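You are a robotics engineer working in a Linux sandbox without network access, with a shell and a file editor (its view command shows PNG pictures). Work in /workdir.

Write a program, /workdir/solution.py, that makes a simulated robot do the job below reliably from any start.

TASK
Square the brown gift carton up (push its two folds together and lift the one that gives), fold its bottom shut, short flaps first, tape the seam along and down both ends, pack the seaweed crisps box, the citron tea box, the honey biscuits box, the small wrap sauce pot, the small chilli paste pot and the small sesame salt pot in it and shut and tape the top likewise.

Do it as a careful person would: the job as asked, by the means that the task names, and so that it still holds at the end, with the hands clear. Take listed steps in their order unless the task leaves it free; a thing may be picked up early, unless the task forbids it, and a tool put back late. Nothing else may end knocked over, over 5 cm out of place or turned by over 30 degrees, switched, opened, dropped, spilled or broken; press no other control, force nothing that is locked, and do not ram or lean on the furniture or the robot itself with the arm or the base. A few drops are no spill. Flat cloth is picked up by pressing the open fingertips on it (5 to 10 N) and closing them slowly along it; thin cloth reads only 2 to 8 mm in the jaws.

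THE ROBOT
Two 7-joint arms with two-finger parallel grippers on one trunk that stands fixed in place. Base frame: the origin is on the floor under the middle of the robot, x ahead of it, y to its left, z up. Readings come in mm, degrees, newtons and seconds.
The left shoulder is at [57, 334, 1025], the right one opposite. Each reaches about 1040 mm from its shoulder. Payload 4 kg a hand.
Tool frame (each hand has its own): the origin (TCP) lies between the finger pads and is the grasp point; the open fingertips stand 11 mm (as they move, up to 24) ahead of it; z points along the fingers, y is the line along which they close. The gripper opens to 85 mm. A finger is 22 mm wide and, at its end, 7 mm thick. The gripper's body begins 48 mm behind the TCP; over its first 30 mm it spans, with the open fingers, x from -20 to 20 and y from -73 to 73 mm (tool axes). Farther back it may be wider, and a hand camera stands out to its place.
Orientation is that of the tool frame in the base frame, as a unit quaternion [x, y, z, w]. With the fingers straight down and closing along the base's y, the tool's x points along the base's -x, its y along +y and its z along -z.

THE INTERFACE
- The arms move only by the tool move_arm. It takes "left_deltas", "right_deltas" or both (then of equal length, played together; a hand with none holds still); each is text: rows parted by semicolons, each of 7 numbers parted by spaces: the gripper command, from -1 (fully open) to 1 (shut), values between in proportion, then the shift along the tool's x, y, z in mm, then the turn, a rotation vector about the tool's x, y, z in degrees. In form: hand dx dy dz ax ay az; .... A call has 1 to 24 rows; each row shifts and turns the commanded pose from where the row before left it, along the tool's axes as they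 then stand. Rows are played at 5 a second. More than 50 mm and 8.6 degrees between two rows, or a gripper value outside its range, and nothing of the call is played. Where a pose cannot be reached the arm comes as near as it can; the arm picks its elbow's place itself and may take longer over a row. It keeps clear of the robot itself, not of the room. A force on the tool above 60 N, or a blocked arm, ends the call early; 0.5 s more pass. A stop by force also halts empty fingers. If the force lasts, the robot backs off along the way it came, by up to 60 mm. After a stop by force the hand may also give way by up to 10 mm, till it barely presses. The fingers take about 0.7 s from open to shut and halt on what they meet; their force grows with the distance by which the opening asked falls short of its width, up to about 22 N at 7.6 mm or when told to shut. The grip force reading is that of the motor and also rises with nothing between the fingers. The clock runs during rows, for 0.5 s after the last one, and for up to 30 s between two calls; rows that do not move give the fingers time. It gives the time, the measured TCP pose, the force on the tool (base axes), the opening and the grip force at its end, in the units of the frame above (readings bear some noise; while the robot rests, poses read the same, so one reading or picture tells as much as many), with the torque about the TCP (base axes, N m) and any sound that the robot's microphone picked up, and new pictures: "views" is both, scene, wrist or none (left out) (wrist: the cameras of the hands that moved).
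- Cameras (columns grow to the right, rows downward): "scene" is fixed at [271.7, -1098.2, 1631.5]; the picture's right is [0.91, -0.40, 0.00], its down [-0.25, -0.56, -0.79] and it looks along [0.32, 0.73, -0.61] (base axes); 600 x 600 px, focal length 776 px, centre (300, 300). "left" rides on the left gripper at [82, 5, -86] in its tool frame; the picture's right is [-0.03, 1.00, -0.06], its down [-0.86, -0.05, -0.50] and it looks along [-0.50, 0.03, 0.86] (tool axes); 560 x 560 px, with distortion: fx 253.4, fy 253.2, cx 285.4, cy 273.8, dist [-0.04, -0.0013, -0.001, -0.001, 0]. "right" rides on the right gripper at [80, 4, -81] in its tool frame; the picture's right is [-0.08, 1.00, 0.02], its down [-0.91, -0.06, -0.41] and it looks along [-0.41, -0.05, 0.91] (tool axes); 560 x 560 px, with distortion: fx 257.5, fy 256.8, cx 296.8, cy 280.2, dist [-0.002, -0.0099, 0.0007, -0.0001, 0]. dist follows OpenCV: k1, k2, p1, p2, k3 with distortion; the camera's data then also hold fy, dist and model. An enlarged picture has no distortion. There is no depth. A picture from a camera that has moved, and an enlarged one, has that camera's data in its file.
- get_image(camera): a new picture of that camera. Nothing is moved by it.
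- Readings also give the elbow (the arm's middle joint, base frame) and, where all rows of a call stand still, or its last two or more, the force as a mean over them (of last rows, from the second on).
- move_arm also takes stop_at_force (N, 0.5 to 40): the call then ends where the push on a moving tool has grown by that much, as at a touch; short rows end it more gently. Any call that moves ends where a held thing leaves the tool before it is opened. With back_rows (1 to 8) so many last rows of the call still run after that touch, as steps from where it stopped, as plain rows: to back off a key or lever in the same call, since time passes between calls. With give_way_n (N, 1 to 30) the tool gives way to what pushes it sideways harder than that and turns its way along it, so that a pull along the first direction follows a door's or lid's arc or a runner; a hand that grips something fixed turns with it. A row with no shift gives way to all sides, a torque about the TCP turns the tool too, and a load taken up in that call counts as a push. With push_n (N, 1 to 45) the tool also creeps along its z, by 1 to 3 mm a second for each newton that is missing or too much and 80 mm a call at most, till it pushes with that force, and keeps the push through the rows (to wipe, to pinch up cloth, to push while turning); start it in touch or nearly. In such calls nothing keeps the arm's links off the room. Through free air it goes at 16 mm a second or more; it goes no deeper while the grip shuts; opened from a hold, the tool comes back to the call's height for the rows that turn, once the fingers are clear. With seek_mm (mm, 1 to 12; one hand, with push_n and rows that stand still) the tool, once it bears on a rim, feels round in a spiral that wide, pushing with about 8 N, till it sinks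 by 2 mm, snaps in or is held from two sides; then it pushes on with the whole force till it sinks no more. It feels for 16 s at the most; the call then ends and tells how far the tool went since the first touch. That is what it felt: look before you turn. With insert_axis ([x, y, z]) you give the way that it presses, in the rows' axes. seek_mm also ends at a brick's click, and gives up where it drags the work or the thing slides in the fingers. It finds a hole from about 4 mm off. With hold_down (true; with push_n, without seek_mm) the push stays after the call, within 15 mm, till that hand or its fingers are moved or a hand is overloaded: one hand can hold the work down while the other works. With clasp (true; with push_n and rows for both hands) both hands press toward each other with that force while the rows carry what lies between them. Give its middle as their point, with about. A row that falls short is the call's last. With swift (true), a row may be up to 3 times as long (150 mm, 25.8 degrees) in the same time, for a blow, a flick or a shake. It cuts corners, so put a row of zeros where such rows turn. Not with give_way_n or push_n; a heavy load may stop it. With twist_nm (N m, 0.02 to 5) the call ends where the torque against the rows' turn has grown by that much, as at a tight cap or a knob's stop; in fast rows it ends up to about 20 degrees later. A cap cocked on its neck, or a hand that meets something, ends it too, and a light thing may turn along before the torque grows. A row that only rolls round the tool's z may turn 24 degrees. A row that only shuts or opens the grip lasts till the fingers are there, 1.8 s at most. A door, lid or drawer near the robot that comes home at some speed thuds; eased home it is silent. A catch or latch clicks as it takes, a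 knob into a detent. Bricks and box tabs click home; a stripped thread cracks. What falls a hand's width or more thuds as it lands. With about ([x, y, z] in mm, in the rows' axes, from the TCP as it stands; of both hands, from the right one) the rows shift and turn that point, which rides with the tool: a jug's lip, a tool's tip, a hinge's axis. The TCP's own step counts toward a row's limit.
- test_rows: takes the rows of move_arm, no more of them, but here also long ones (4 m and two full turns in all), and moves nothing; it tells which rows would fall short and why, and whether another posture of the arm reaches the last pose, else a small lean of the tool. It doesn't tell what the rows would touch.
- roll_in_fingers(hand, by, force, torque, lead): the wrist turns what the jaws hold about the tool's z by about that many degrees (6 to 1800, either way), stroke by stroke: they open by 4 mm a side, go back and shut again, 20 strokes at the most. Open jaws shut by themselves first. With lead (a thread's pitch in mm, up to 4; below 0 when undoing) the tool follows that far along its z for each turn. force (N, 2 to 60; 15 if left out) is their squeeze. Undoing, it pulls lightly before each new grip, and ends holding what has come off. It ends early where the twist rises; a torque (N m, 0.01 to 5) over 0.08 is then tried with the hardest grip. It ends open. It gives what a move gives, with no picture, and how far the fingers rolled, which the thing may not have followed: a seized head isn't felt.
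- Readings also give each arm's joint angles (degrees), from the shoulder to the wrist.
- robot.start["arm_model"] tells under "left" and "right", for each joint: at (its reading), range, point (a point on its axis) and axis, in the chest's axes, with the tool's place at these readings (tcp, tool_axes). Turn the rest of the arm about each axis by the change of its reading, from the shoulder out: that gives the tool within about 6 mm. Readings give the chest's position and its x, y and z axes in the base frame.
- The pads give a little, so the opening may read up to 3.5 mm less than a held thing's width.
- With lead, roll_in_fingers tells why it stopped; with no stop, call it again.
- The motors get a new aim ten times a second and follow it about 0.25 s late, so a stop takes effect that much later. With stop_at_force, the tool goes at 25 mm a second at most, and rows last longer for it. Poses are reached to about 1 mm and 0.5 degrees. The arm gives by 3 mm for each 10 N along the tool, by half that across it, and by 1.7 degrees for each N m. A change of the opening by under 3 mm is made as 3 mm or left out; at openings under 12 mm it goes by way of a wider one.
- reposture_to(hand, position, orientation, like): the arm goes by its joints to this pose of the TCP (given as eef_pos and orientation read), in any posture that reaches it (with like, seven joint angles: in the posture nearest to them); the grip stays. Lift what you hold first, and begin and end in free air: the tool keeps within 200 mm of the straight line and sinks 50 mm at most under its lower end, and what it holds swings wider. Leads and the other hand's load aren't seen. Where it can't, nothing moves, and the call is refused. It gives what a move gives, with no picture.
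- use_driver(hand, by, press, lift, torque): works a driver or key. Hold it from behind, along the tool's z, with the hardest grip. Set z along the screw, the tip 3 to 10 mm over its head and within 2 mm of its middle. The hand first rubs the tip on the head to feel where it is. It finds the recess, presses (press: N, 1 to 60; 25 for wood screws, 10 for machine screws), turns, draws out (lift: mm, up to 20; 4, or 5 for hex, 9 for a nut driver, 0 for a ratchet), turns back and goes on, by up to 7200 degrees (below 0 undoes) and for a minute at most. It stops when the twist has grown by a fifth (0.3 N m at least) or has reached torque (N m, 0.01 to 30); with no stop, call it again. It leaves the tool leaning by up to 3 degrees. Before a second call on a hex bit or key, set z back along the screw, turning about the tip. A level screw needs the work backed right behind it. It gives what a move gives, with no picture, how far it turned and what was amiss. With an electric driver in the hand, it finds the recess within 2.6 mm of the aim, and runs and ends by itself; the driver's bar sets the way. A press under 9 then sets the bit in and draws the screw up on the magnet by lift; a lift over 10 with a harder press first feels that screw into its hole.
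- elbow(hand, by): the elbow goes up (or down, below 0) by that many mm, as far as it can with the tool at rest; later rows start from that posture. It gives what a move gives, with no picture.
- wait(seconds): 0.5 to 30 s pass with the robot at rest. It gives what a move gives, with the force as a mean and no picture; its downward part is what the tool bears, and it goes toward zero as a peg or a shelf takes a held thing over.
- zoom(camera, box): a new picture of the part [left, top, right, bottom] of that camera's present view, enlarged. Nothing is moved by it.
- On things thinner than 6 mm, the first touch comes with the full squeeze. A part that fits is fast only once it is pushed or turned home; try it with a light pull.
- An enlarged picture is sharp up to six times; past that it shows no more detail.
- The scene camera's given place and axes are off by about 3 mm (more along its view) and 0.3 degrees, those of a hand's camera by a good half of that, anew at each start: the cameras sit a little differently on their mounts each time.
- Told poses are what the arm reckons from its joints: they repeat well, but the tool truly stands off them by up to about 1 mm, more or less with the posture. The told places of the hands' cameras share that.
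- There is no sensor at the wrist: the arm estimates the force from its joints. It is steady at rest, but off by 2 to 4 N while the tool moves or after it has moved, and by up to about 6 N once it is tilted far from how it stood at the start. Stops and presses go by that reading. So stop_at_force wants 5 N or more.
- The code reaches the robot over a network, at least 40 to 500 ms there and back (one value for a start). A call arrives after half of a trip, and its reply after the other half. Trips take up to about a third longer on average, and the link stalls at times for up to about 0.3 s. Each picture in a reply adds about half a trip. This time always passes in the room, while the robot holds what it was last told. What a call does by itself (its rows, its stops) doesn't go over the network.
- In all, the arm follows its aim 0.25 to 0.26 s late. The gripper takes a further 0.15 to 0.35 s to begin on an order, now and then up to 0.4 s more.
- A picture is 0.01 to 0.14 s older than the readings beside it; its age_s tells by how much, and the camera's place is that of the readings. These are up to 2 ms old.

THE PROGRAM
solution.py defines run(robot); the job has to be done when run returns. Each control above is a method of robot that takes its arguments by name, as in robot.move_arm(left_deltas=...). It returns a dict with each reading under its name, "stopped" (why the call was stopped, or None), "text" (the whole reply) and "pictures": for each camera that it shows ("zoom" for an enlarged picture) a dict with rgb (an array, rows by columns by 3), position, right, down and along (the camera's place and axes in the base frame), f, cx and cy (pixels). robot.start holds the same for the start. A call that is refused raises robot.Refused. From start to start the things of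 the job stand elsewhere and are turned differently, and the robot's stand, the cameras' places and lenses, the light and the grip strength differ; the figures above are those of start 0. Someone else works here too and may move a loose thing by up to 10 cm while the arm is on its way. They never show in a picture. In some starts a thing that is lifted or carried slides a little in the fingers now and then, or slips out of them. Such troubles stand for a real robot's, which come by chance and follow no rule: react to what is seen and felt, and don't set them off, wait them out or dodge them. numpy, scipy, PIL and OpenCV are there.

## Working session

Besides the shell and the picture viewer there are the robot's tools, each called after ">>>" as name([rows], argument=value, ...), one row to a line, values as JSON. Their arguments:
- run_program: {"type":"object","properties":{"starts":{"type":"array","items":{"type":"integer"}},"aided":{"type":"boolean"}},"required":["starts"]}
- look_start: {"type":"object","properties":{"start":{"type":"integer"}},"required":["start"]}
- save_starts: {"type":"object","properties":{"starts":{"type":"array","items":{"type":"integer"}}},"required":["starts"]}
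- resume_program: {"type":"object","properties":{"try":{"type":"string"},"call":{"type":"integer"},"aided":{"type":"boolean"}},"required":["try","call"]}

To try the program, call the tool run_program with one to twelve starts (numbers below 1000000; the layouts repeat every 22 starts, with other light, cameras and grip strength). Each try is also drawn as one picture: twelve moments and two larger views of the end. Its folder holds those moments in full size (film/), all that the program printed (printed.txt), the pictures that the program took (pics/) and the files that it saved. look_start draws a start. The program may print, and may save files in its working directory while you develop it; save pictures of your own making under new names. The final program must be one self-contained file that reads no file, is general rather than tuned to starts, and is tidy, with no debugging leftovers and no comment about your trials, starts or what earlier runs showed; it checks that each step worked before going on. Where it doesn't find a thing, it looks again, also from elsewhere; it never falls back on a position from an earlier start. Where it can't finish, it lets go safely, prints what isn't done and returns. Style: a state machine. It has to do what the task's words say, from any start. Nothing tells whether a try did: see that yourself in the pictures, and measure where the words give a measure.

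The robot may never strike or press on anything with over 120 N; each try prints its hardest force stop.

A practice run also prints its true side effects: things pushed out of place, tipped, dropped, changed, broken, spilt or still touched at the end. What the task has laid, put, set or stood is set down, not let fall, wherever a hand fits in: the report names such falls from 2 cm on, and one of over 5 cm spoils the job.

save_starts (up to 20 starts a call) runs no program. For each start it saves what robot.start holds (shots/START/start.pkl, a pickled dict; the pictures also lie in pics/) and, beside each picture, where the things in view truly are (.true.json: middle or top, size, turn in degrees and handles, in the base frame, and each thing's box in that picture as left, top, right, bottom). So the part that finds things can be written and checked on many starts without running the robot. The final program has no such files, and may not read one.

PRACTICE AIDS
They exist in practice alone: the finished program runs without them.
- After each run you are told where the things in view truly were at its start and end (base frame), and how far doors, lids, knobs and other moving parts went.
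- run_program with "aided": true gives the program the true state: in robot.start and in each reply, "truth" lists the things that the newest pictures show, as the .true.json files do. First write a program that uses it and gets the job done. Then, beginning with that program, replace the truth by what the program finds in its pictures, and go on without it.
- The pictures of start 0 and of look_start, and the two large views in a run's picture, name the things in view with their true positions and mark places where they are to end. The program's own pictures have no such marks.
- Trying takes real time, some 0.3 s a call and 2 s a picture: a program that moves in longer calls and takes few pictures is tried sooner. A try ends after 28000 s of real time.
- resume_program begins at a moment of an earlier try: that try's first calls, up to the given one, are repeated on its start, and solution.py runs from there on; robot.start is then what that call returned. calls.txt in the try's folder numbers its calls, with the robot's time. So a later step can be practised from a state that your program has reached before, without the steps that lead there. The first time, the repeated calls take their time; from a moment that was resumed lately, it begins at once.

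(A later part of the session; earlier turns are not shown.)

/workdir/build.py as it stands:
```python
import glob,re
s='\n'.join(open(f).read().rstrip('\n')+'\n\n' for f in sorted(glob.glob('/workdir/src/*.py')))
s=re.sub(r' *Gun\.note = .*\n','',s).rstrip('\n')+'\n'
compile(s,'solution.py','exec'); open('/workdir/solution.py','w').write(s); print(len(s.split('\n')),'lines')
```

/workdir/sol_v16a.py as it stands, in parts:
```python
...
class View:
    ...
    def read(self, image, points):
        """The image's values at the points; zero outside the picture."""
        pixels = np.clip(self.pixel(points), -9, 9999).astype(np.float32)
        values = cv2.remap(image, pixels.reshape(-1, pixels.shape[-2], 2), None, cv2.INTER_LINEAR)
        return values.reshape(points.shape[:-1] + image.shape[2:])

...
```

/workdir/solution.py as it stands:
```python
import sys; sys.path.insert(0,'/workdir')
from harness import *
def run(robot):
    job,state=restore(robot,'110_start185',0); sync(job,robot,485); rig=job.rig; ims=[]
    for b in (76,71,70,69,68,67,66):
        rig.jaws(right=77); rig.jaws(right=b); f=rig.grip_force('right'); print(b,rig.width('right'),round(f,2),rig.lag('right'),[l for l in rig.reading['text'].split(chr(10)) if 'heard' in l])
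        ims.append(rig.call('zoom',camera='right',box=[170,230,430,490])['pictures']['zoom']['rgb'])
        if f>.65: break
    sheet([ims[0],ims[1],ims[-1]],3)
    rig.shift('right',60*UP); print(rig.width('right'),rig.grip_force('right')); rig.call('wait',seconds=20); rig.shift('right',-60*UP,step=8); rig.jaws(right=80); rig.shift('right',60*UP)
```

View /workdir/v/a.png

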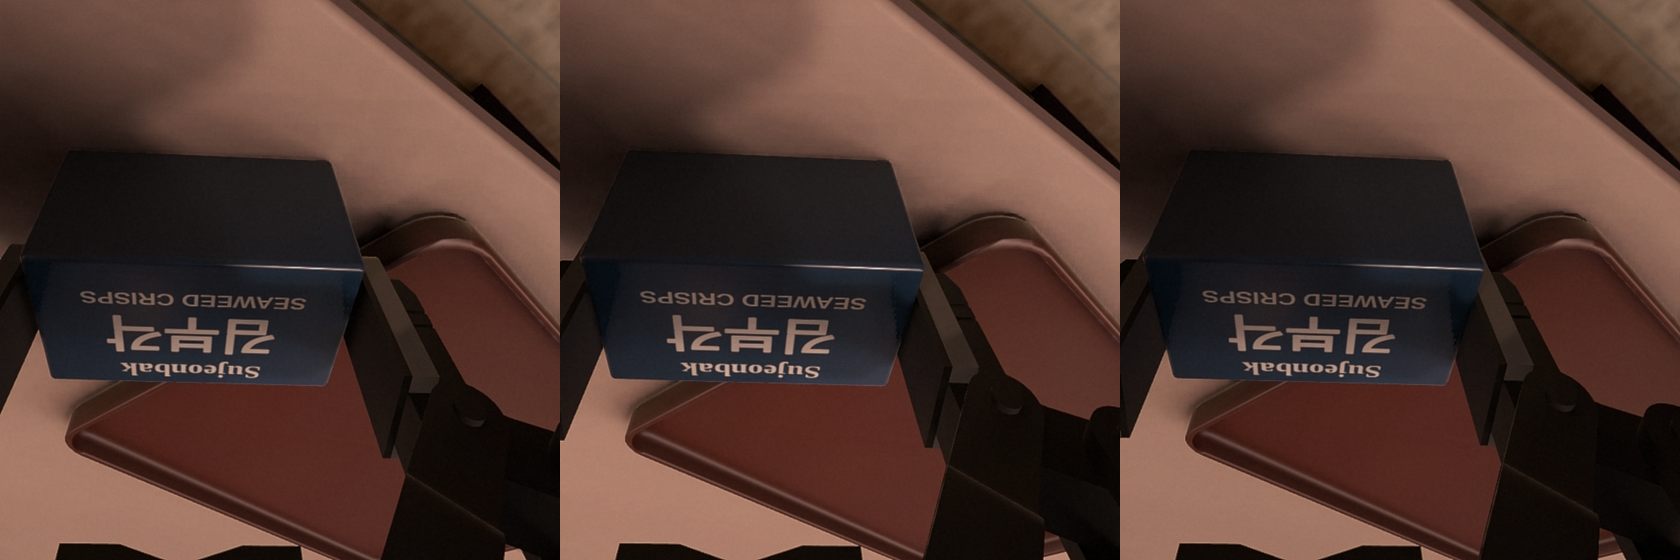

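```bash
cd /workdir && python3 build.py && cmp solution.py sol_v16a.py && echo same && grep -n "def nip" -A45 src/b_robot.py
```

```text
2185 lines
same
239:    def nip(self, hand, width):
240-        """Close lightly on something frail: much more than a millimetre under its width the jaws would crush it."""
241-        for squeeze in (0.7, 0.8, 0.9, 1, 1, 1.1):
242-            self.jaws(**{hand: width + 4})
243-            self.jaws(**{hand: width - squeeze})
244-            if self.grip_force(hand) > 0.65:
245-                return True
246-        return False
247-
248-    def grip_force(self, hand):
249-        """The mean of a few readings; a single one is too noisy for a light grip."""
250-        return np.mean([self.call('wait', seconds=0.5)[hand + '_gripper_force'] for _ in range(3)])
251-
252-    def squeeze(self, hand, width, by):
253-        """Ask for less than the width; tells whether the fingers were halted near it."""
254-        self.jaws(**{hand: width - by})
255-        return abs(self.width(hand) - width) < max(5.5, by - 15)
256-
257-    def room(self, hand, postures, solids):
258-        """The arm's distances from each solid, the trunk and the other arm: a column for each posture."""
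259-        balls = self.arm[hand].balls(postures, self.hand(hand))
260-        trunk = gap_to_solids(balls[:, 5:], [self.trunk]) + 20
261-        return np.vstack([gaps_to_solids(balls, solids), trunk, gap_to_balls(balls, self.balls(OTHER[hand])) - 10])
262-
263-    def best(self, hand, way, ranges, solids, width=0, wanted=12, others=None, fussy=2):
264-        """The arguments for way() that give the clearest and easiest poses, and their merit (0 at best).
265-
266-        Each range lists the values of one argument, the preferred ones first.
267-        """
268-        arm, rated = self.arm[hand], []
269-        balls = np.vstack([hand_balls(width), self.load[hand]])
270-        for ranked in product(*map(enumerate, ranges)):
271-            ranks, choice = zip(*ranked)
272-            poses = way(*choice)
273-            if max(map(arm.stretch, poses)) < 0:
274-                swept = carried(balls, *map(np.array, zip(*poses[:1] + fill_in([poses], 15, 10)[0])))
275-                gap = gap_to_solids(swept, solids).min()
276-                gap = gap if others is None else min(gap, gap_to_balls(swept, others).min() - 10)
277-                rated.append((2 * min(gap - wanted, 0) + 8 * min(gap, 0) - fussy * sum(ranks), choice, poses))
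278-        winner = None, -np.inf
279-        for merit, choice, poses in sorted(rated, key=lambda entry: -entry[0])[:25]:
280-            if merit > max(winner[1] + 1, -90):
281-                ways, ease = arm.follow(poses)
282-                if others is not None and ease[0] > 0:
283-                    ease = [min(e, gap_to_balls(arm.balls(w[::2], NO_BALLS), others).min() - 15) for w, e in zip(ways, ease)]
284-                merit += min(max(ease) - 18, 0)
```

```bash
cd /workdir && grep -n "nip(" src/*.py; grep -n "not properly between" -B40 -A25 src/*.py | head -150; wc -l solution.py
```

```text
src/b_robot.py:239:    def nip(self, hand, width):
src/e_bench.py:221:        if not (rig.nip(hand, width) if isinstance(thing, Box) else rig.squeeze(hand, width, 7 if isinstance(thing, Pot) else width)):
src/e_bench.py-183-    def find_all_goods(self, spots, fallen=False):
src/e_bench.py-184-        """Look for the goods that are still to be packed: on the tray, round the given spots, then farther afield.
src/e_bench.py-185-
src/e_bench.py-186-        Where one may have fallen, each place is looked at from three sides, for goods that lie in any way.
src/e_bench.py-187-        A doubtful find does not end the search, and gives way to a better one.
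src/e_bench.py-188-        """
src/e_bench.py-189-        wanted = Counter({Pot: 3 - self.packed, Box: min(6 - self.packed, 3)})
src/e_bench.py-190-        around = [self.tray.foot + (x, y, 0) for x, y in ((0, -190), (210, -190), (210, 30), (0, 190), (210, 250))]
src/e_bench.py-191-        around += [self.carton.foot + (x, y, 0) for x, y in ((200, -40), (0, -220), (-140, 60))]
src/e_bench.py-192-        self.goods, missing = [], +wanted
src/e_bench.py-193-        for i, centre in enumerate([self.tray.foot, *spots, self.tray.foot, *around]):
src/e_bench.py-194-            hand, wary = 'left' if centre[1] > -200 else 'right', fallen or i > 0
src/e_bench.py-195-            sides, views = ((0, (20, 35, 50, 5)), (-60, (35, 25, 12)), (60, (35, 25, 12))), []
src/e_bench.py-196-            for side in sides[:3 if wary else 1]:
src/e_bench.py-197-                with suppress(Trouble):
src/e_bench.py-198-                    views.append(self.gaze(hand, centre + 40 * UP, 190, *side))
src/e_bench.py-199-            probes = [kind(centre, 0, lie) for kind in missing if views for lie in range(len(kind.LIES) if wary else 1)]
src/e_bench.py-200-            found = self.goods + [good for probe in probes for good in self.find_goods(views, probe, missing[type(probe)])]
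src/e_bench.py-201-            self.goods, unseen = [], +wanted
src/e_bench.py-202-            for good in sorted(found, key=lambda good: -good.score):
src/e_bench.py-203-                if unseen[type(good)] and all(norm(good.foot - other.foot) > 38 for other in self.goods):
src/e_bench.py-204-                    unseen[type(good)] -= 1
src/e_bench.py-205-                    self.goods.append(good)
src/e_bench.py-206-            missing = unseen + Counter(type(good) for good in self.goods
src/e_bench.py-207-                                       if good.lie and (i < len(spots) or norm(good.foot - self.doubted) < 25))
src/e_bench.py-208-            if not missing:
src/e_bench.py-209-                return
src/e_bench.py-210-        if +unseen:
src/e_bench.py-211-            raise Trouble('not all goods are to be found')
src/e_bench.py-212-
src/e_bench.py-213-    def floor(self, points):
src/e_bench.py-214-        """The height at which a thing stands at each point."""
src/e_bench.py-215-        on_tray = (np.abs((points[..., :3] - self.tray.foot) @ self.tray.axes)[..., :2] < (90, 125)).all(-1)
src/e_bench.py-216-        return self.table.foot[2] + 4 * on_tray
src/e_bench.py-217-
src/e_bench.py-218-    def take(self, hand, thing, width):
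src/e_bench.py-219-        """Grip the thing as firmly as it will bear; it then counts as part of the hand."""
src/e_bench.py-220-        rig = self.rig
src/e_bench.py-221-        if not (rig.nip(hand, width) if isinstance(thing, Box) else rig.squeeze(hand, width, 7 if isinstance(thing, Pot) else width)):
src/e_bench.py-222-            rig.jaws(**{hand: min(85, max(width, rig.width(hand)) + 12)})
src/e_bench.py:223:            raise Trouble('the %s is not properly between the fingers' % thing.NAME)
src/e_bench.py-224-        position, axes = rig.aim[hand]
src/e_bench.py-225-        self.held[hand] = thing
src/e_bench.py-226-        rig.load[hand] = carried(thing.balls(), axes.T @ (thing.foot - position), axes.T @ thing.axes)
src/e_bench.py-227-
src/e_bench.py-228-    def release(self, hand, width):
src/e_bench.py-229-        self.rig.jaws(**{hand: width})
src/e_bench.py-230-        self.rig.load[hand] = NO_BALLS
src/e_bench.py-231-        self.held.pop(hand, None)
src/e_bench.py-232-
src/e_bench.py-233-
2184 solution.py
```

```bash
cd /workdir && grep -n "def jaws" -A22 src/b_robot.py; cat nips.py | head -60
```

```text
233:    def jaws(self, **widths):
234-        widths = {h: width for h, width in widths.items() if abs(width - self.opening[h]) > 0.5}
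235-        if widths:
236-            self.opening.update(widths)
237-            self.move({h: [self.aim[h]] for h in widths})
238-
239-    def nip(self, hand, width):
240-        """Close lightly on something frail: much more than a millimetre under its width the jaws would crush it."""
241-        for squeeze in (0.7, 0.8, 0.9, 1, 1, 1.1):
242-            self.jaws(**{hand: width + 4})
243-            self.jaws(**{hand: width - squeeze})
244-            if self.grip_force(hand) > 0.65:
245-                return True
246-        return False
247-
248-    def grip_force(self, hand):
249-        """The mean of a few readings; a single one is too noisy for a light grip."""
250-        return np.mean([self.call('wait', seconds=0.5)[hand + '_gripper_force'] for _ in range(3)])
251-
252-    def squeeze(self, hand, width, by):
253-        """Ask for less than the width; tells whether the fingers were halted near it."""
254-        self.jaws(**{hand: width - by})
255-        return abs(self.width(hand) - width) < max(5.5, by - 15)
import sys,re,glob
for d in sorted(sum([glob.glob(f'runs/{a}*') for a in sys.argv[1:]],[])):
    L=[l for l in open(d+'/moves.txt') if ' zoom ' not in l]; out=[]
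    for l in L:
        w=l.split(); m=re.search(r' w([\d.]+)/([\d.]+)',l)
        if len(w)>3 and w[2].split(':')[0] in('pick_up','pack','set_down') and m:
            x=float(m[1])
            if 42<x<51 or 68<x<77: out.append((w[0]+w[3]+' ' if not out else '')+w[2][:2]+m[1]+'/'+m[2]+('!' if 'stopped' in l else ''))
            elif out and w[2].startswith('set_down'):
                print(d[5:],*out); out=[]
```

```bash
cd /workdir && python3 - <<'E'
p='src/b_robot.py'; s=open(p).read()
old='''        """Close lightly on something frail: much more than a millimetre under its width the jaws would crush it."""
        for squeeze in (0.7, 0.8, 0.9, 1, 1, 1.1):
'''
new='''        """Close on something frail little by little until it is felt: a millimetre more and the jaws would crush it."""
        for squeeze in (0.7, 0.8, 0.9, 1, 1, 1.1, *np.arange(1.3, 4, 0.2)):
'''
assert old in s
open(p,'w').write(s.replace(old,new))
E
python3 build.py && cp solution.py sol_v16b.py && python3 -c "import ast;ast.parse(open('/workdir/solution.py').read())"
```

```text
2185 lines
```

>>> run_program(starts=[185,202,203,204,205,206,207,208,209,210,211,212])

```text
start 185: the program ran to its end; ended at 1274 s after 509 calls; force stops 0; side effects: none; picture: runs/117_start185/film.png
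truly, at the start (base frame, mm): brown gift carton middle [675.0, -173.0, 741.0], turned -97.0 degrees; seaweed crisps box middle [777.0, 211.0, 761.0], turned -18.0 degrees; brown gift carton inside top [636.0, -169.0, 822.0], turned -97.0 degrees; citron tea box middle [727.0, 53.0, 761.0], turned -28.0 degrees; honey biscuits box middle [749.0, 130.0, 761.0], turned -37.0 degrees; small wrap sauce pot middle [668.0, 153.0, 761.0], turned -44.0 degrees; small chilli paste pot middle [619.0, 62.0, 761.0], turned 106.0 degrees; small sesame salt pot middle [692.0, 221.0, 761.0], turned 54.0 degrees; brown gift carton front bottom flap middle [590.0, -163.0, 741.0], turned to 0.0 degrees (shut 90.0, open 0.0); brown gift carton left bottom flap middle [596.0, -139.0, 747.0], turned to 0.0 degrees (shut 90.0, open 0.0); brown gift carton back bottom flap middle [570.0, -322.0, 750.0], turned to 0.0 degrees (shut 90.0, open 0.0); brown gift carton right bottom flap middle [571.0, -347.0, 744.0], turned to -0.0 degrees (shut 90.0, open 0.0); brown gift carton left wall middle [678.0, -148.0, 747.0], turned to 2.0 degrees (shut 90.0, open 0.0); brown gift carton back wall middle [656.0, -332.0, 750.0], turned to 178.0 degrees (shut 90.0, open 0.0); brown gift carton right wall middle [653.0, -357.0, 744.0], turned to 2.0 degrees (shut 90.0, open 0.0); brown gift carton left top flap middle [760.0, -158.0, 747.0], turned to 0.0 degrees (shut 90.0, open 0.0)
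truly, at the end (base frame, mm): brown gift carton middle [742.0, -207.0, 786.0], turned -92.0 degrees; seaweed crisps box middle [658.0, -267.0, 800.0], turned -2.0 degrees; brown gift carton inside top [660.0, -204.0, 747.0], turned -92.0 degrees; citron tea box middle [660.0, -207.0, 796.0], turned 178.0 degrees; honey biscuits box middle [662.0, -144.0, 800.0], turned -2.0 degrees; small wrap sauce pot middle [664.0, -148.0, 764.0], turned 15.0 degrees; small chilli paste pot middle [662.0, -207.0, 760.0], turned -84.0 degrees; small sesame salt pot middle [658.0, -267.0, 764.0], turned 16.0 degrees; brown gift carton left top flap middle [663.0, -141.0, 829.0], turned to 88.7 degrees (shut 90.0, open 0.0); brown gift carton front top flap middle [709.0, -206.0, 857.0], turned to 52.7 degrees (shut 90.0, open 0.0); brown gift carton back top flap middle [610.0, -208.0, 857.0], turned to 52.4 degrees (shut 90.0, open 0.0); brown gift carton left wall middle [663.0, -100.0, 786.0], turned to 88.0 degrees (shut 90.0, open 0.0); brown gift carton left bottom flap middle [663.0, -141.0, 744.0], turned to 89.7 degrees (shut 90.0, open 0.0); brown gift carton right top flap middle [656.0, -273.0, 829.0], turned to 88.7 degrees (shut 90.0, open 0.0); brown gift carton back wall middle [578.0, -207.0, 786.0], turned to 92.0 degrees (shut 90.0, open 0.0); brown gift carton front bottom flap middle [701.0, -206.0, 741.0], turned to 90.0 degrees (shut 90.0, open 0.0)
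truly, parts that move: brown gift carton front bottom flap turns from 90 (shut) to 0 (open) degrees: 0 at the start, -0.3 to 90.3 on the way, 90 at the end; brown gift carton left bottom flap turns from 90 (shut) to 0 (open) degrees: 0 at the start, 0 to 93 on the way, 89.7 at the end; brown gift carton back bottom flap turns from 90 (shut) to 0 (open) degrees: 0 at the start, 0 to 90.3 on the way, 90 at the end; brown gift carton right bottom flap turns from 90 (shut) to 0 (open) degrees: -0 at the start, -0 to 92.2 on the way, 89.7 at the end; brown gift carton left wall turns from 90 (shut) to 0 (open) degrees: 2 at the start, 2 to 91.3 on the way, 88 at the end; brown gift carton back wall turns from 90 (shut) to 0 (open) degrees: 178 at the start, 45 to 178 on the way, 92 at the end; brown gift carton right wall turns from 90 (shut) to 0 (open) degrees: 2 at the start, 2 to 135 on the way, 88 at the end; brown gift carton left top flap turns from 90 (shut) to 0 (open) degrees: 0 at the start, 0 to 93 on the way, 88.7 at the end
Trouble in pack: the right hand met something on its way
Trouble in take_gun: the right hand met something on its way
Trouble in take_gun: the tape gun is not where it was
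Trouble in take_gun: the tape gun is not where it was
Trouble in take_gun: the tape gun is not where it was
Trouble in take_gun: the tape gun is not where it was
Not done: shutting and taping its top.

start 202: the program ran to its end; ended at 2692 s after 906 calls; force stops 0; side effects: none; picture: runs/117_start202/film.png
truly, at the start (base frame, mm): brown gift carton middle [707.0, -177.0, 739.0], turned -115.0 degrees; seaweed crisps box middle [648.0, 124.0, 759.0], turned 72.0 degrees; brown gift carton inside top [671.0, -160.0, 821.0], turned -115.0 degrees; citron tea box middle [826.0, 124.0, 759.0], turned 170.0 degrees; honey biscuits box middle [735.0, 111.0, 759.0], turned 77.0 degrees; small wrap sauce pot middle [718.0, 37.0, 759.0], turned -138.0 degrees; small chilli paste pot middle [793.0, 10.0, 759.0], turned 89.0 degrees; small sesame salt pot middle [651.0, 42.0, 759.0], turned 96.0 degrees; brown gift carton back bottom flap middle [561.0, -285.0, 749.0], turned to 0.0 degrees (shut 90.0, open 0.0); brown gift carton front bottom flap middle [628.0, -140.0, 739.0], turned to 0.0 degrees (shut 90.0, open 0.0); brown gift carton back wall middle [639.0, -322.0, 749.0], turned to 178.0 degrees (shut 90.0, open 0.0); brown gift carton left bottom flap middle [643.0, -119.0, 746.0], turned to 0.0 degrees (shut 90.0, open 0.0); brown gift carton left wall middle [717.0, -154.0, 746.0], turned to 2.0 degrees (shut 90.0, open 0.0); brown gift carton back top flap middle [717.0, -358.0, 749.0], turned to 0.0 degrees (shut 90.0, open 0.0); brown gift carton front top flap middle [785.0, -214.0, 739.0], turned to 0.0 degrees (shut 90.0, open 0.0); brown gift carton left top flap middle [792.0, -189.0, 746.0], turned to 0.0 degrees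 (shut 90.0, open 0.0)
truly, at the end (base frame, mm): brown gift carton middle [773.0, -152.0, 785.0], turned -91.0 degrees; seaweed crisps box middle [648.0, 125.0, 759.0], turned 72.0 degrees; brown gift carton inside top [691.0, -150.0, 745.0], turned -91.0 degrees; citron tea box middle [826.0, 124.0, 759.0], turned 170.0 degrees; honey biscuits box middle [618.0, 0.0, 767.0], turned 133.0 degrees; small wrap sauce pot middle [692.0, -92.0, 763.0], turned -106.0 degrees; small chilli paste pot middle [692.0, -154.0, 759.0], turned 157.0 degrees; small sesame salt pot middle [691.0, -214.0, 763.0], turned -60.0 degrees; brown gift carton back top flap middle [610.0, -156.0, 871.0], turned to 1.1 degrees (shut 90.0, open 0.0); brown gift carton back wall middle [609.0, -156.0, 785.0], turned to 92.4 degrees (shut 90.0, open 0.0); brown gift carton right top flap middle [689.0, -261.0, 867.0], turned to 0.0 degrees (shut 90.0, open 0.0); brown gift carton left top flap middle [692.0, -47.0, 867.0], turned to -0.0 degrees (shut 90.0, open 0.0); brown gift carton back bottom flap middle [650.0, -156.0, 739.0], turned to 90.2 degrees (shut 90.0, open 0.0); brown gift carton right wall middle [689.0, -261.0, 785.0], turned to 87.6 degrees (shut 90.0, open 0.0); brown gift carton left wall middle [692.0, -47.0, 785.0], turned to 87.6 degrees (shut 90.0, open 0.0); brown gift carton right bottom flap middle [688.0, -220.0, 743.0], turned to 89.9 degrees (shut 90.0, open 0.0)
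truly, parts that move: brown gift carton back bottom flap turns from 90 (shut) to 0 (open) degrees: 0 at the start, 0 to 90.3 on the way, 90.2 at the end; brown gift carton front bottom flap turns from 90 (shut) to 0 (open) degrees: 0 at the start, 0 to 90.3 on the way, 90.1 at the end; brown gift carton back wall turns from 90 (shut) to 0 (open) degrees: 178 at the start, 45 to 178 on the way, 92.4 at the end; brown gift carton left bottom flap turns from 90 (shut) to 0 (open) degrees: 0 at the start, 0 to 91.8 on the way, 89.9 at the end; brown gift carton left wall turns from 90 (shut) to 0 (open) degrees: 2 at the start, 2 to 91.5 on the way, 87.6 at the end; brown gift carton back top flap turns from 90 (shut) to 0 (open) degrees: 0 at the start, 0 to 2.9 on the way, 1.1 at the end; brown gift carton front top flap turns from 90 (shut) to 0 (open) degrees: 0 at the start, -1 to 0.9 on the way, 0.2 at the end; brown gift carton left top flap turns from 90 (shut) to 0 (open) degrees: 0 at the start, 0 to 0 on the way, -0 at the end
Trouble in pack: the box is not where it was
Trouble in count_goods: not all goods are to be found
Trouble in count_goods: not all goods are to be found
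Trouble in count_goods: not all goods are to be found
Trouble in count_goods: not all goods are to be found
Trouble in count_goods: not all goods are to be found
Not done: packing 3 of the six goods; shutting and taping its top.

start 203: the program ran to its end; ended at 1306 s after 553 calls; force stops 0; side effects: none; picture: runs/117_start203/film.png
truly, at the start (base frame, mm): brown gift carton middle [667.0, -29.0, 733.0], turned -75.0 degrees; seaweed crisps box middle [734.0, 252.0, 753.0], turned -114.0 degrees; brown gift carton inside top [629.0, -39.0, 814.0], turned -75.0 degrees; citron tea box middle [689.0, 304.0, 753.0], turned -125.0 degrees; honey biscuits box middle [629.0, 355.0, 753.0], turned -125.0 degrees; small wrap sauce pot middle [563.0, 309.0, 753.0], turned 130.0 degrees; small chilli paste pot middle [667.0, 198.0, 753.0], turned 165.0 degrees; small sesame salt pot middle [613.0, 255.0, 753.0], turned 48.0 degrees; goods tray middle [657.0, 274.0, 737.0], turned -137.0 degrees; brown gift carton left bottom flap middle [581.0, -26.0, 739.0], turned to 0.0 degrees (shut 90.0, open 0.0); brown gift carton front bottom flap middle [584.0, -51.0, 733.0], turned to 0.0 degrees (shut 90.0, open 0.0); brown gift carton left wall middle [661.0, -5.0, 739.0], turned to 2.0 degrees (shut 90.0, open 0.0); brown gift carton back bottom flap middle [624.0, -206.0, 742.0], turned to 0.0 degrees (shut 90.0, open 0.0)
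truly, at the end (base frame, mm): brown gift carton middle [748.0, -142.0, 778.0], turned -86.0 degrees; seaweed crisps box middle [669.0, -153.0, 790.0], turned -176.0 degrees; brown gift carton inside top [667.0, -147.0, 739.0], turned -86.0 degrees; citron tea box middle [665.0, -92.0, 792.0], turned -176.0 degrees; honey biscuits box middle [674.0, -209.0, 792.0], turned -176.0 degrees; small wrap sauce pot middle [673.0, -215.0, 756.0], turned 118.0 degrees; small chilli paste pot middle [669.0, -147.0, 754.0], turned 40.0 degrees; small sesame salt pot middle [665.0, -86.0, 756.0], turned 130.0 degrees
truly, parts that move: brown gift carton left bottom flap turns from 90 (shut) to 0 (open) degrees: 0 at the start, 0 to 92.1 on the way, 89.7 at the end; brown gift carton front bottom flap turns from 90 (shut) to 0 (open) degrees: 0 at the start, -0.7 to 90.3 on the way, 90 at the end; brown gift carton left wall turns from 90 (shut) to 0 (open) degrees: 2 at the start, 2 to 90.9 on the way, 88 at the end; brown gift carton back bottom flap turns from 90 (shut) to 0 (open) degrees: 0 at the start, 0 to 90.3 on the way, 90 at the end; brown gift carton right bottom flap turns from 90 (shut) to 0 (open) degrees: -0 at the start, -0 to 91.3 on the way, 89.7 at the end; brown gift carton back wall turns from 90 (shut) to 0 (open) degrees: 178 at the start, 45 to 178 on the way, 92.1 at the end; brown gift carton right wall turns from 90 (shut) to 0 (open) degrees: 2 at the start, 2 to 135 on the way, 87.9 at the end; brown gift carton back top flap turns from 90 (shut) to 0 (open) degrees: 0 at the start, 0 to 90.3 on the way, 90.3 at the end
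The carton is packed, shut and taped.

start 204: the program ran to its end; ended at 1158 s after 516 calls; force stops 0; side effects: none; picture: runs/117_start204/film.png
truly, at the start (base frame, mm): brown gift carton middle [652.0, -208.0, 746.0], turned -114.0 degrees; seaweed crisps box middle [686.0, 15.0, 767.0], turned 169.0 degrees; brown gift carton inside top [616.0, -192.0, 828.0], turned -114.0 degrees; citron tea box middle [705.0, 94.0, 767.0], turned 72.0 degrees; honey biscuits box middle [715.0, 174.0, 767.0], turned 158.0 degrees; small wrap sauce pot middle [633.0, 105.0, 767.0], turned -6.0 degrees; small chilli paste pot middle [620.0, 213.0, 767.0], turned -63.0 degrees; small sesame salt pot middle [609.0, 29.0, 767.0], turned 37.0 degrees; goods tray middle [665.0, 112.0, 751.0], turned 171.0 degrees; brown gift carton back bottom flap middle [508.0, -319.0, 756.0], turned to 0.0 degrees (shut 90.0, open 0.0); brown gift carton right bottom flap middle [502.0, -344.0, 749.0], turned to -0.0 degrees (shut 90.0, open 0.0); brown gift carton front bottom flap middle [573.0, -173.0, 746.0], turned to 0.0 degrees (shut 90.0, open 0.0); brown gift carton left bottom flap middle [587.0, -152.0, 753.0], turned to 0.0 degrees (shut 90.0, open 0.0); brown gift carton back wall middle [587.0, -354.0, 756.0], turned to 178.0 degrees (shut 90.0, open 0.0); brown gift carton right wall middle [577.0, -377.0, 749.0], turned to 2.0 degrees (shut 90.0, open 0.0); brown gift carton left wall middle [662.0, -185.0, 753.0], turned to 2.0 degrees (shut 90.0, open 0.0)
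truly, at the end (base frame, mm): brown gift carton middle [728.0, -253.0, 792.0], turned -92.0 degrees; seaweed crisps box middle [645.0, -255.0, 804.0], turned -1.0 degrees; brown gift carton inside top [646.0, -251.0, 752.0], turned -92.0 degrees; citron tea box middle [646.0, -195.0, 806.0], turned 178.0 degrees; honey biscuits box middle [644.0, -314.0, 806.0], turned -2.0 degrees; small wrap sauce pot middle [647.0, -193.0, 770.0], turned 90.0 degrees; small chilli paste pot middle [646.0, -314.0, 770.0], turned 135.0 degrees; small sesame salt pot middle [646.0, -253.0, 768.0], turned -83.0 degrees; red tape gun middle [591.0, -569.0, 774.0], turned 8.0 degrees; brown gift carton right top flap middle [642.0, -320.0, 834.0], turned to 90.0 degrees (shut 90.0, open 0.0); brown gift carton right wall middle [642.0, -360.0, 792.0], turned to 88.0 degrees (shut 90.0, open 0.0); brown gift carton back top flap middle [605.0, -255.0, 838.0], turned to 90.3 degrees (shut 90.0, open 0.0); brown gift carton back wall middle [564.0, -254.0, 792.0], turned to 92.0 degrees (shut 90.0, open 0.0); brown gift carton right bottom flap middle [642.0, -320.0, 750.0], turned to 89.7 degrees (shut 90.0, open 0.0); brown gift carton front top flap middle [687.0, -252.0, 838.0], turned to 90.3 degrees (shut 90.0, open 0.0)
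truly, parts that move: brown gift carton back bottom flap turns from 90 (shut) to 0 (open) degrees: 0 at the start, 0 to 90.3 on the way, 90 at the end; brown gift carton right bottom flap turns from 90 (shut) to 0 (open) degrees: -0 at the start, -0 to 91.2 on the way, 89.7 at the end; brown gift carton front bottom flap turns from 90 (shut) to 0 (open) degrees: 0 at the start, -1.3 to 90.3 on the way, 90 at the end; brown gift carton left bottom flap turns from 90 (shut) to 0 (open) degrees: 0 at the start, 0 to 91.5 on the way, 89.7 at the end; brown gift carton back wall turns from 90 (shut) to 0 (open) degrees: 178 at the start, 45 to 178 on the way, 92 at the end; brown gift carton right wall turns from 90 (shut) to 0 (open) degrees: 2 at the start, 2 to 135 on the way, 88 at the end; brown gift carton left wall turns from 90 (shut) to 0 (open) degrees: 2 at the start, 2 to 90.1 on the way, 88 at the end; brown gift carton right top flap turns from 90 (shut) to 0 (open) degrees: -0 at the start, -0 to 92.3 on the way, 90 at the end
The carton is packed, shut and taped.

start 205: the program ran to its end; ended at 1281 s after 520 calls; force stops 0; side effects: none; picture: runs/117_start205/film.png
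truly, at the start (base frame, mm): brown gift carton middle [610.0, -385.0, 743.0], turned -76.0 degrees; seaweed crisps box middle [621.0, 26.0, 763.0], turned -165.0 degrees; brown gift carton inside top [571.0, -394.0, 824.0], turned -76.0 degrees; citron tea box middle [737.0, -97.0, 763.0], turned -163.0 degrees; honey biscuits box middle [678.0, -36.0, 763.0], turned 167.0 degrees; small wrap sauce pot middle [800.0, -20.0, 763.0], turned 4.0 degrees; small chilli paste pot middle [694.0, 86.0, 763.0], turned 31.0 degrees; small sesame salt pot middle [732.0, 24.0, 763.0], turned -8.0 degrees; brown gift carton left bottom flap middle [524.0, -380.0, 749.0], turned to 0.0 degrees (shut 90.0, open 0.0); brown gift carton front bottom flap middle [526.0, -405.0, 743.0], turned to 0.0 degrees (shut 90.0, open 0.0); brown gift carton left wall middle [604.0, -360.0, 749.0], turned to 2.0 degrees (shut 90.0, open 0.0); brown gift carton left top flap middle [684.0, -341.0, 749.0], turned to 0.0 degrees (shut 90.0, open 0.0); brown gift carton back bottom flap middle [563.0, -560.0, 752.0], turned to 0.0 degrees (shut 90.0, open 0.0); brown gift carton front top flap middle [694.0, -364.0, 743.0], turned to 0.0 degrees (shut 90.0, open 0.0); goods tray middle [710.0, -5.0, 747.0], turned 43.0 degrees; brown gift carton right bottom flap middle [573.0, -584.0, 746.0], turned to -0.0 degrees (shut 90.0, open 0.0)
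truly, at the end (base frame, mm): brown gift carton middle [732.0, -343.0, 788.0], turned -92.0 degrees; seaweed crisps box middle [652.0, -399.0, 802.0], turned -2.0 degrees; brown gift carton inside top [650.0, -341.0, 749.0], turned -92.0 degrees; honey biscuits box middle [654.0, -286.0, 802.0], turned 178.0 degrees; small wrap sauce pot middle [653.0, -343.0, 762.0], turned -102.0 degrees; small chilli paste pot middle [652.0, -401.0, 766.0], turned -98.0 degrees; small sesame salt pot middle [654.0, -284.0, 766.0], turned 22.0 degrees; brown gift carton right top flap middle [647.0, -410.0, 830.0], turned to 90.0 degrees (shut 90.0, open 0.0); brown gift carton back top flap middle [609.0, -345.0, 834.0], turned to 90.2 degrees (shut 90.0, open 0.0); brown gift carton back wall middle [568.0, -344.0, 788.0], turned to 92.0 degrees (shut 90.0, open 0.0); brown gift carton right wall middle [647.0, -450.0, 788.0], turned to 88.0 degrees (shut 90.0, open 0.0); brown gift carton front top flap middle [691.0, -342.0, 834.0], turned to 90.3 degrees (shut 90.0, open 0.0); brown gift carton left top flap middle [654.0, -277.0, 830.0], turned to 90.0 degrees (shut 90.0, open 0.0); brown gift carton back bottom flap middle [609.0, -345.0, 743.0], turned to 90.0 degrees (shut 90.0, open 0.0)
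truly, parts that move: brown gift carton left bottom flap turns from 90 (shut) to 0 (open) degrees: 0 at the start, 0 to 91.6 on the way, 89.7 at the end; brown gift carton front bottom flap turns from 90 (shut) to 0 (open) degrees: 0 at the start, -1.5 to 90.3 on the way, 90 at the end; brown gift carton left wall turns from 90 (shut) to 0 (open) degrees: 2 at the start, 2 to 91.4 on the way, 88 at the end; brown gift carton left top flap turns from 90 (shut) to 0 (open) degrees: 0 at the start, 0 to 91.5 on the way, 90 at the end; brown gift carton back bottom flap turns from 90 (shut) to 0 (open) degrees: 0 at the start, 0 to 90.3 on the way, 90 at the end; brown gift carton front top flap turns from 90 (shut) to 0 (open) degrees: 0 at the start, 0 to 90.3 on the way, 90.3 at the end; brown gift carton right bottom flap turns from 90 (shut) to 0 (open) degrees: -0 at the start, -0 to 91.3 on the way, 89.7 at the end; brown gift carton back wall turns from 90 (shut) to 0 (open) degrees: 178 at the start, 45 to 178 on the way, 92 at the end
The carton is packed, shut and taped.

start 206: the program ran to its end; ended at 1443 s after 672 calls; force stops 0; side effects: none; picture: runs/117_start206/film.png
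truly, at the start (base frame, mm): brown gift carton middle [687.0, -163.0, 737.0], turned -72.0 degrees; seaweed crisps box middle [600.0, 79.0, 757.0], turned -58.0 degrees; brown gift carton inside top [649.0, -175.0, 819.0], turned -72.0 degrees; citron tea box middle [760.0, 137.0, 757.0], turned 104.0 degrees; honey biscuits box middle [676.0, 100.0, 757.0], turned -23.0 degrees; small wrap sauce pot middle [716.0, 214.0, 757.0], turned -25.0 degrees; small chilli paste pot middle [566.0, 147.0, 757.0], turned 158.0 degrees; small sesame salt pot middle [649.0, 175.0, 757.0], turned 66.0 degrees; brown gift carton left bottom flap middle [601.0, -164.0, 744.0], turned to 0.0 degrees (shut 90.0, open 0.0); brown gift carton front bottom flap middle [605.0, -189.0, 737.0], turned to 0.0 degrees (shut 90.0, open 0.0); brown gift carton left wall middle [679.0, -139.0, 744.0], turned to 2.0 degrees (shut 90.0, open 0.0); brown gift carton back bottom flap middle [654.0, -341.0, 747.0], turned to 0.0 degrees (shut 90.0, open 0.0); brown gift carton left top flap middle [757.0, -113.0, 744.0], turned to 0.0 degrees (shut 90.0, open 0.0); brown gift carton front top flap middle [769.0, -136.0, 737.0], turned to 0.0 degrees (shut 90.0, open 0.0); goods tray middle [672.0, 141.0, 741.0], turned 113.0 degrees; brown gift carton back wall middle [736.0, -315.0, 747.0], turned to 178.0 degrees (shut 90.0, open 0.0)
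truly, at the end (base frame, mm): brown gift carton middle [748.0, -219.0, 783.0], turned -93.0 degrees; seaweed crisps box middle [666.0, -218.0, 793.0], turned 178.0 degrees; brown gift carton inside top [667.0, -215.0, 743.0], turned -93.0 degrees; citron tea box middle [670.0, -158.0, 797.0], turned 177.0 degrees; honey biscuits box middle [666.0, -275.0, 797.0], turned 177.0 degrees; small wrap sauce pot middle [663.0, -280.0, 761.0], turned -17.0 degrees; small chilli paste pot middle [667.0, -218.0, 757.0], turned -69.0 degrees; small sesame salt pot middle [669.0, -158.0, 761.0], turned 98.0 degrees; brown gift carton right top flap middle [662.0, -284.0, 825.0], turned to 90.0 degrees (shut 90.0, open 0.0); brown gift carton right wall middle [661.0, -324.0, 783.0], turned to 88.0 degrees (shut 90.0, open 0.0); brown gift carton back top flap middle [625.0, -218.0, 828.0], turned to 90.3 degrees (shut 90.0, open 0.0)
truly, parts that move: brown gift carton left bottom flap turns from 90 (shut) to 0 (open) degrees: 0 at the start, 0 to 91.4 on the way, 89.7 at the end; brown gift carton front bottom flap turns from 90 (shut) to 0 (open) degrees: 0 at the start, 0 to 90.3 on the way, 90 at the end; brown gift carton left wall turns from 90 (shut) to 0 (open) degrees: 2 at the start, 2 to 90.5 on the way, 88 at the end; brown gift carton back bottom flap turns from 90 (shut) to 0 (open) degrees: 0 at the start, 0 to 90.3 on the way, 90 at the end; brown gift carton left top flap turns from 90 (shut) to 0 (open) degrees: 0 at the start, 0 to 92.6 on the way, 90 at the end; brown gift carton front top flap turns from 90 (shut) to 0 (open) degrees: 0 at the start, -0.2 to 90.3 on the way, 90.3 at the end; brown gift carton back wall turns from 90 (shut) to 0 (open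) degrees: 178 at the start, 45 to 178 on the way, 92 at the end; brown gift carton right bottom flap turns from 90 (shut) to 0 (open) degrees: -0 at the start, -0 to 91.4 on the way, 89.7 at the end
Trouble in pack: the box is not properly between the fingers
The carton is packed, shut and taped.

start 207: the program ran to its end; ended at 1354 s after 519 calls; force stops 0; side effects: none; picture: runs/117_start207/film.png
truly, at the start (base frame, mm): brown gift carton middle [675.0, -173.0, 741.0], turned -97.0 degrees; seaweed crisps box middle [777.0, 211.0, 761.0], turned -18.0 degrees; brown gift carton inside top [636.0, -169.0, 822.0], turned -97.0 degrees; citron tea box middle [727.0, 53.0, 761.0], turned -28.0 degrees; honey biscuits box middle [749.0, 130.0, 761.0], turned -37.0 degrees; small wrap sauce pot middle [668.0, 153.0, 761.0], turned -44.0 degrees; small chilli paste pot middle [619.0, 62.0, 761.0], turned 106.0 degrees; small sesame salt pot middle [692.0, 221.0, 761.0], turned 54.0 degrees; brown gift carton left bottom flap middle [596.0, -139.0, 747.0], turned to 0.0 degrees (shut 90.0, open 0.0); brown gift carton front bottom flap middle [590.0, -163.0, 741.0], turned to 0.0 degrees (shut 90.0, open 0.0); brown gift carton left wall middle [678.0, -148.0, 747.0], turned to 2.0 degrees (shut 90.0, open 0.0); brown gift carton back bottom flap middle [570.0, -322.0, 750.0], turned to 0.0 degrees (shut 90.0, open 0.0); brown gift carton right bottom flap middle [571.0, -347.0, 744.0], turned to -0.0 degrees (shut 90.0, open 0.0); brown gift carton back wall middle [656.0, -332.0, 750.0], turned to 178.0 degrees (shut 90.0, open 0.0); brown gift carton left top flap middle [760.0, -158.0, 747.0], turned to 0.0 degrees (shut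 90.0, open 0.0); brown gift carton front top flap middle [761.0, -184.0, 741.0], turned to 0.0 degrees (shut 90.0, open 0.0)
truly, at the end (base frame, mm): brown gift carton middle [749.0, -217.0, 786.0], turned -92.0 degrees; seaweed crisps box middle [666.0, -276.0, 800.0], turned 178.0 degrees; brown gift carton inside top [668.0, -214.0, 747.0], turned -92.0 degrees; citron tea box middle [668.0, -218.0, 796.0], turned -1.0 degrees; honey biscuits box middle [670.0, -157.0, 800.0], turned -2.0 degrees; small wrap sauce pot middle [671.0, -156.0, 764.0], turned 18.0 degrees; small chilli paste pot middle [669.0, -217.0, 760.0], turned -87.0 degrees; small sesame salt pot middle [666.0, -279.0, 764.0], turned 1.0 degrees; brown gift carton right top flap middle [664.0, -283.0, 828.0], turned to 90.0 degrees (shut 90.0, open 0.0); red tape gun middle [694.0, -533.0, 768.0], turned -10.0 degrees; brown gift carton right wall middle [664.0, -324.0, 786.0], turned to 88.0 degrees (shut 90.0, open 0.0); brown gift carton back top flap middle [626.0, -218.0, 832.0], turned to 90.3 degrees (shut 90.0, open 0.0)
truly, parts that move: brown gift carton left bottom flap turns from 90 (shut) to 0 (open) degrees: 0 at the start, 0 to 91.9 on the way, 89.7 at the end; brown gift carton front bottom flap turns from 90 (shut) to 0 (open) degrees: 0 at the start, -0.4 to 90.2 on the way, 90 at the end; brown gift carton left wall turns from 90 (shut) to 0 (open) degrees: 2 at the start, 2 to 90.9 on the way, 88 at the end; brown gift carton back bottom flap turns from 90 (shut) to 0 (open) degrees: 0 at the start, 0 to 90.3 on the way, 90 at the end; brown gift carton right bottom flap turns from 90 (shut) to 0 (open) degrees: -0 at the start, -0 to 92 on the way, 89.7 at the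 end; brown gift carton back wall turns from 90 (shut) to 0 (open) degrees: 178 at the start, 45 to 178 on the way, 92 at the end; brown gift carton left top flap turns from 90 (shut) to 0 (open) degrees: 0 at the start, 0 to 92.2 on the way, 90 at the end; brown gift carton front top flap turns from 90 (shut) to 0 (open) degrees: 0 at the start, 0 to 90.3 on the way, 90.3 at the end
The carton is packed, shut and taped.

start 208: the program ran to its end; ended at 1217 s after 568 calls; force stops 0; side effects: none; picture: runs/117_start208/film.png
truly, at the start (base frame, mm): seaweed crisps box middle [807.0, 122.0, 754.0], turned 82.0 degrees; brown gift carton inside top [639.0, -94.0, 815.0], turned -112.0 degrees; citron tea box middle [652.0, 158.0, 754.0], turned 76.0 degrees; honey biscuits box middle [730.0, 124.0, 754.0], turned 165.0 degrees; small wrap sauce pot middle [632.0, 75.0, 754.0], turned -100.0 degrees; small chilli paste pot middle [791.0, 31.0, 754.0], turned 107.0 degrees; small sesame salt pot middle [704.0, 48.0, 754.0], turned -167.0 degrees; brown gift carton back bottom flap middle [536.0, -225.0, 743.0], turned to 0.0 degrees (shut 90.0, open 0.0); brown gift carton right bottom flap middle [530.0, -249.0, 737.0], turned to -0.0 degrees (shut 90.0, open 0.0); brown gift carton back wall middle [616.0, -257.0, 743.0], turned to 178.0 degrees (shut 90.0, open 0.0); brown gift carton right wall middle [606.0, -280.0, 737.0], turned to 2.0 degrees (shut 90.0, open 0.0); brown gift carton front bottom flap middle [595.0, -76.0, 734.0], turned to 0.0 degrees (shut 90.0, open 0.0); goods tray middle [713.0, 104.0, 738.0], turned -107.0 degrees; brown gift carton left bottom flap middle [608.0, -54.0, 740.0], turned to 0.0 degrees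 (shut 90.0, open 0.0); brown gift carton back top flap middle [696.0, -289.0, 743.0], turned to 0.0 degrees (shut 90.0, open 0.0); brown gift carton right top flap middle [683.0, -311.0, 737.0], turned to -0.0 degrees (shut 90.0, open 0.0)
truly, at the end (base frame, mm): brown gift carton middle [726.0, -199.0, 779.0], turned -92.0 degrees; seaweed crisps box middle [645.0, -189.0, 789.0], turned 179.0 degrees; brown gift carton inside top [644.0, -197.0, 740.0], turned -92.0 degrees; citron tea box middle [642.0, -257.0, 793.0], turned -2.0 degrees; honey biscuits box middle [646.0, -137.0, 793.0], turned 178.0 degrees; small wrap sauce pot middle [642.0, -262.0, 757.0], turned 117.0 degrees; small chilli paste pot middle [645.0, -199.0, 753.0], turned 15.0 degrees; red tape gun middle [655.0, -483.0, 761.0], turned 1.0 degrees; brown gift carton right top flap middle [641.0, -265.0, 821.0], turned to 90.0 degrees (shut 90.0, open 0.0); brown gift carton right wall middle [641.0, -306.0, 779.0], turned to 88.0 degrees (shut 90.0, open 0.0); brown gift carton back top flap middle [603.0, -201.0, 825.0], turned to 90.3 degrees (shut 90.0, open 0.0)
truly, parts that move: brown gift carton back bottom flap turns from 90 (shut) to 0 (open) degrees: 0 at the start, 0 to 90.3 on the way, 90 at the end; brown gift carton right bottom flap turns from 90 (shut) to 0 (open) degrees: -0 at the start, -0 to 92.7 on the way, 89.7 at the end; brown gift carton back wall turns from 90 (shut) to 0 (open) degrees: 178 at the start, 45 to 178 on the way, 92 at the end; brown gift carton right wall turns from 90 (shut) to 0 (open) degrees: 2 at the start, 2 to 135 on the way, 88 at the end; brown gift carton front bottom flap turns from 90 (shut) to 0 (open) degrees: 0 at the start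, -0.5 to 90.3 on the way, 90 at the end; brown gift carton left bottom flap turns from 90 (shut) to 0 (open) degrees: 0 at the start, 0 to 92.8 on the way, 89.7 at the end; brown gift carton back top flap turns from 90 (shut) to 0 (open) degrees: 0 at the start, 0 to 90.3 on the way, 90.3 at the end; brown gift carton right top flap turns from 90 (shut) to 0 (open) degrees: -0 at the start, -0 to 93 on the way, 90 at the end
The carton is packed, shut and taped.

start 209: the program ran to its end; ended at 1205 s after 480 calls; force stops 0; side effects: none; picture: runs/117_start209/film.png
truly, at the start (base frame, mm): brown gift carton middle [685.0, -283.0, 745.0], turned -112.0 degrees; seaweed crisps box middle [799.0, 54.0, 765.0], turned 89.0 degrees; brown gift carton inside top [649.0, -269.0, 827.0], turned -112.0 degrees; citron tea box middle [715.0, 46.0, 765.0], turned -54.0 degrees; honey biscuits box middle [622.0, 28.0, 765.0], turned 100.0 degrees; small wrap sauce pot middle [713.0, -57.0, 765.0], turned -65.0 degrees; small chilli paste pot middle [641.0, -47.0, 765.0], turned 47.0 degrees; small sesame salt pot middle [797.0, -29.0, 765.0], turned -39.0 degrees; brown gift carton front bottom flap middle [605.0, -251.0, 745.0], turned to 0.0 degrees (shut 90.0, open 0.0); brown gift carton left bottom flap middle [618.0, -230.0, 752.0], turned to 0.0 degrees (shut 90.0, open 0.0); brown gift carton back bottom flap middle [546.0, -400.0, 755.0], turned to 0.0 degrees (shut 90.0, open 0.0); goods tray middle [718.0, 3.0, 749.0], turned -85.0 degrees; brown gift carton right bottom flap middle [540.0, -425.0, 748.0], turned to -0.0 degrees (shut 90.0, open 0.0); brown gift carton left wall middle [695.0, -260.0, 752.0], turned to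 2.0 degrees (shut 90.0, open 0.0); brown gift carton back wall middle [626.0, -432.0, 755.0], turned to 178.0 degrees (shut 90.0, open 0.0); brown gift carton left top flap middle [771.0, -291.0, 752.0], turned to 0.0 degrees (shut 90.0, open 0.0)
truly, at the end (base frame, mm): brown gift carton middle [738.0, -315.0, 791.0], turned -91.0 degrees; seaweed crisps box middle [658.0, -372.0, 805.0], turned -1.0 degrees; brown gift carton inside top [657.0, -312.0, 751.0], turned -91.0 degrees; citron tea box middle [659.0, -254.0, 805.0], turned -1.0 degrees; honey biscuits box middle [658.0, -315.0, 803.0], turned 0.0 degrees; small wrap sauce pot middle [661.0, -312.0, 767.0], turned -150.0 degrees; small chilli paste pot middle [659.0, -254.0, 769.0], turned -9.0 degrees; small sesame salt pot middle [658.0, -373.0, 769.0], turned -176.0 degrees; brown gift carton right top flap middle [653.0, -381.0, 833.0], turned to 90.0 degrees (shut 90.0, open 0.0); brown gift carton back top flap middle [615.0, -317.0, 836.0], turned to 90.3 degrees (shut 90.0, open 0.0); brown gift carton right wall middle [654.0, -422.0, 791.0], turned to 88.0 degrees (shut 90.0, open 0.0); brown gift carton back wall middle [575.0, -316.0, 791.0], turned to 92.0 degrees (shut 90.0, open 0.0); red tape gun middle [648.0, -644.0, 772.0], turned -29.0 degrees; brown gift carton front top flap middle [698.0, -313.0, 836.0], turned to 90.3 degrees (shut 90.0, open 0.0); brown gift carton right bottom flap middle [653.0, -381.0, 749.0], turned to 89.7 degrees (shut 90.0, open 0.0); brown gift carton left top flap middle [659.0, -249.0, 833.0], turned to 90.0 degrees (shut 90.0, open 0.0)
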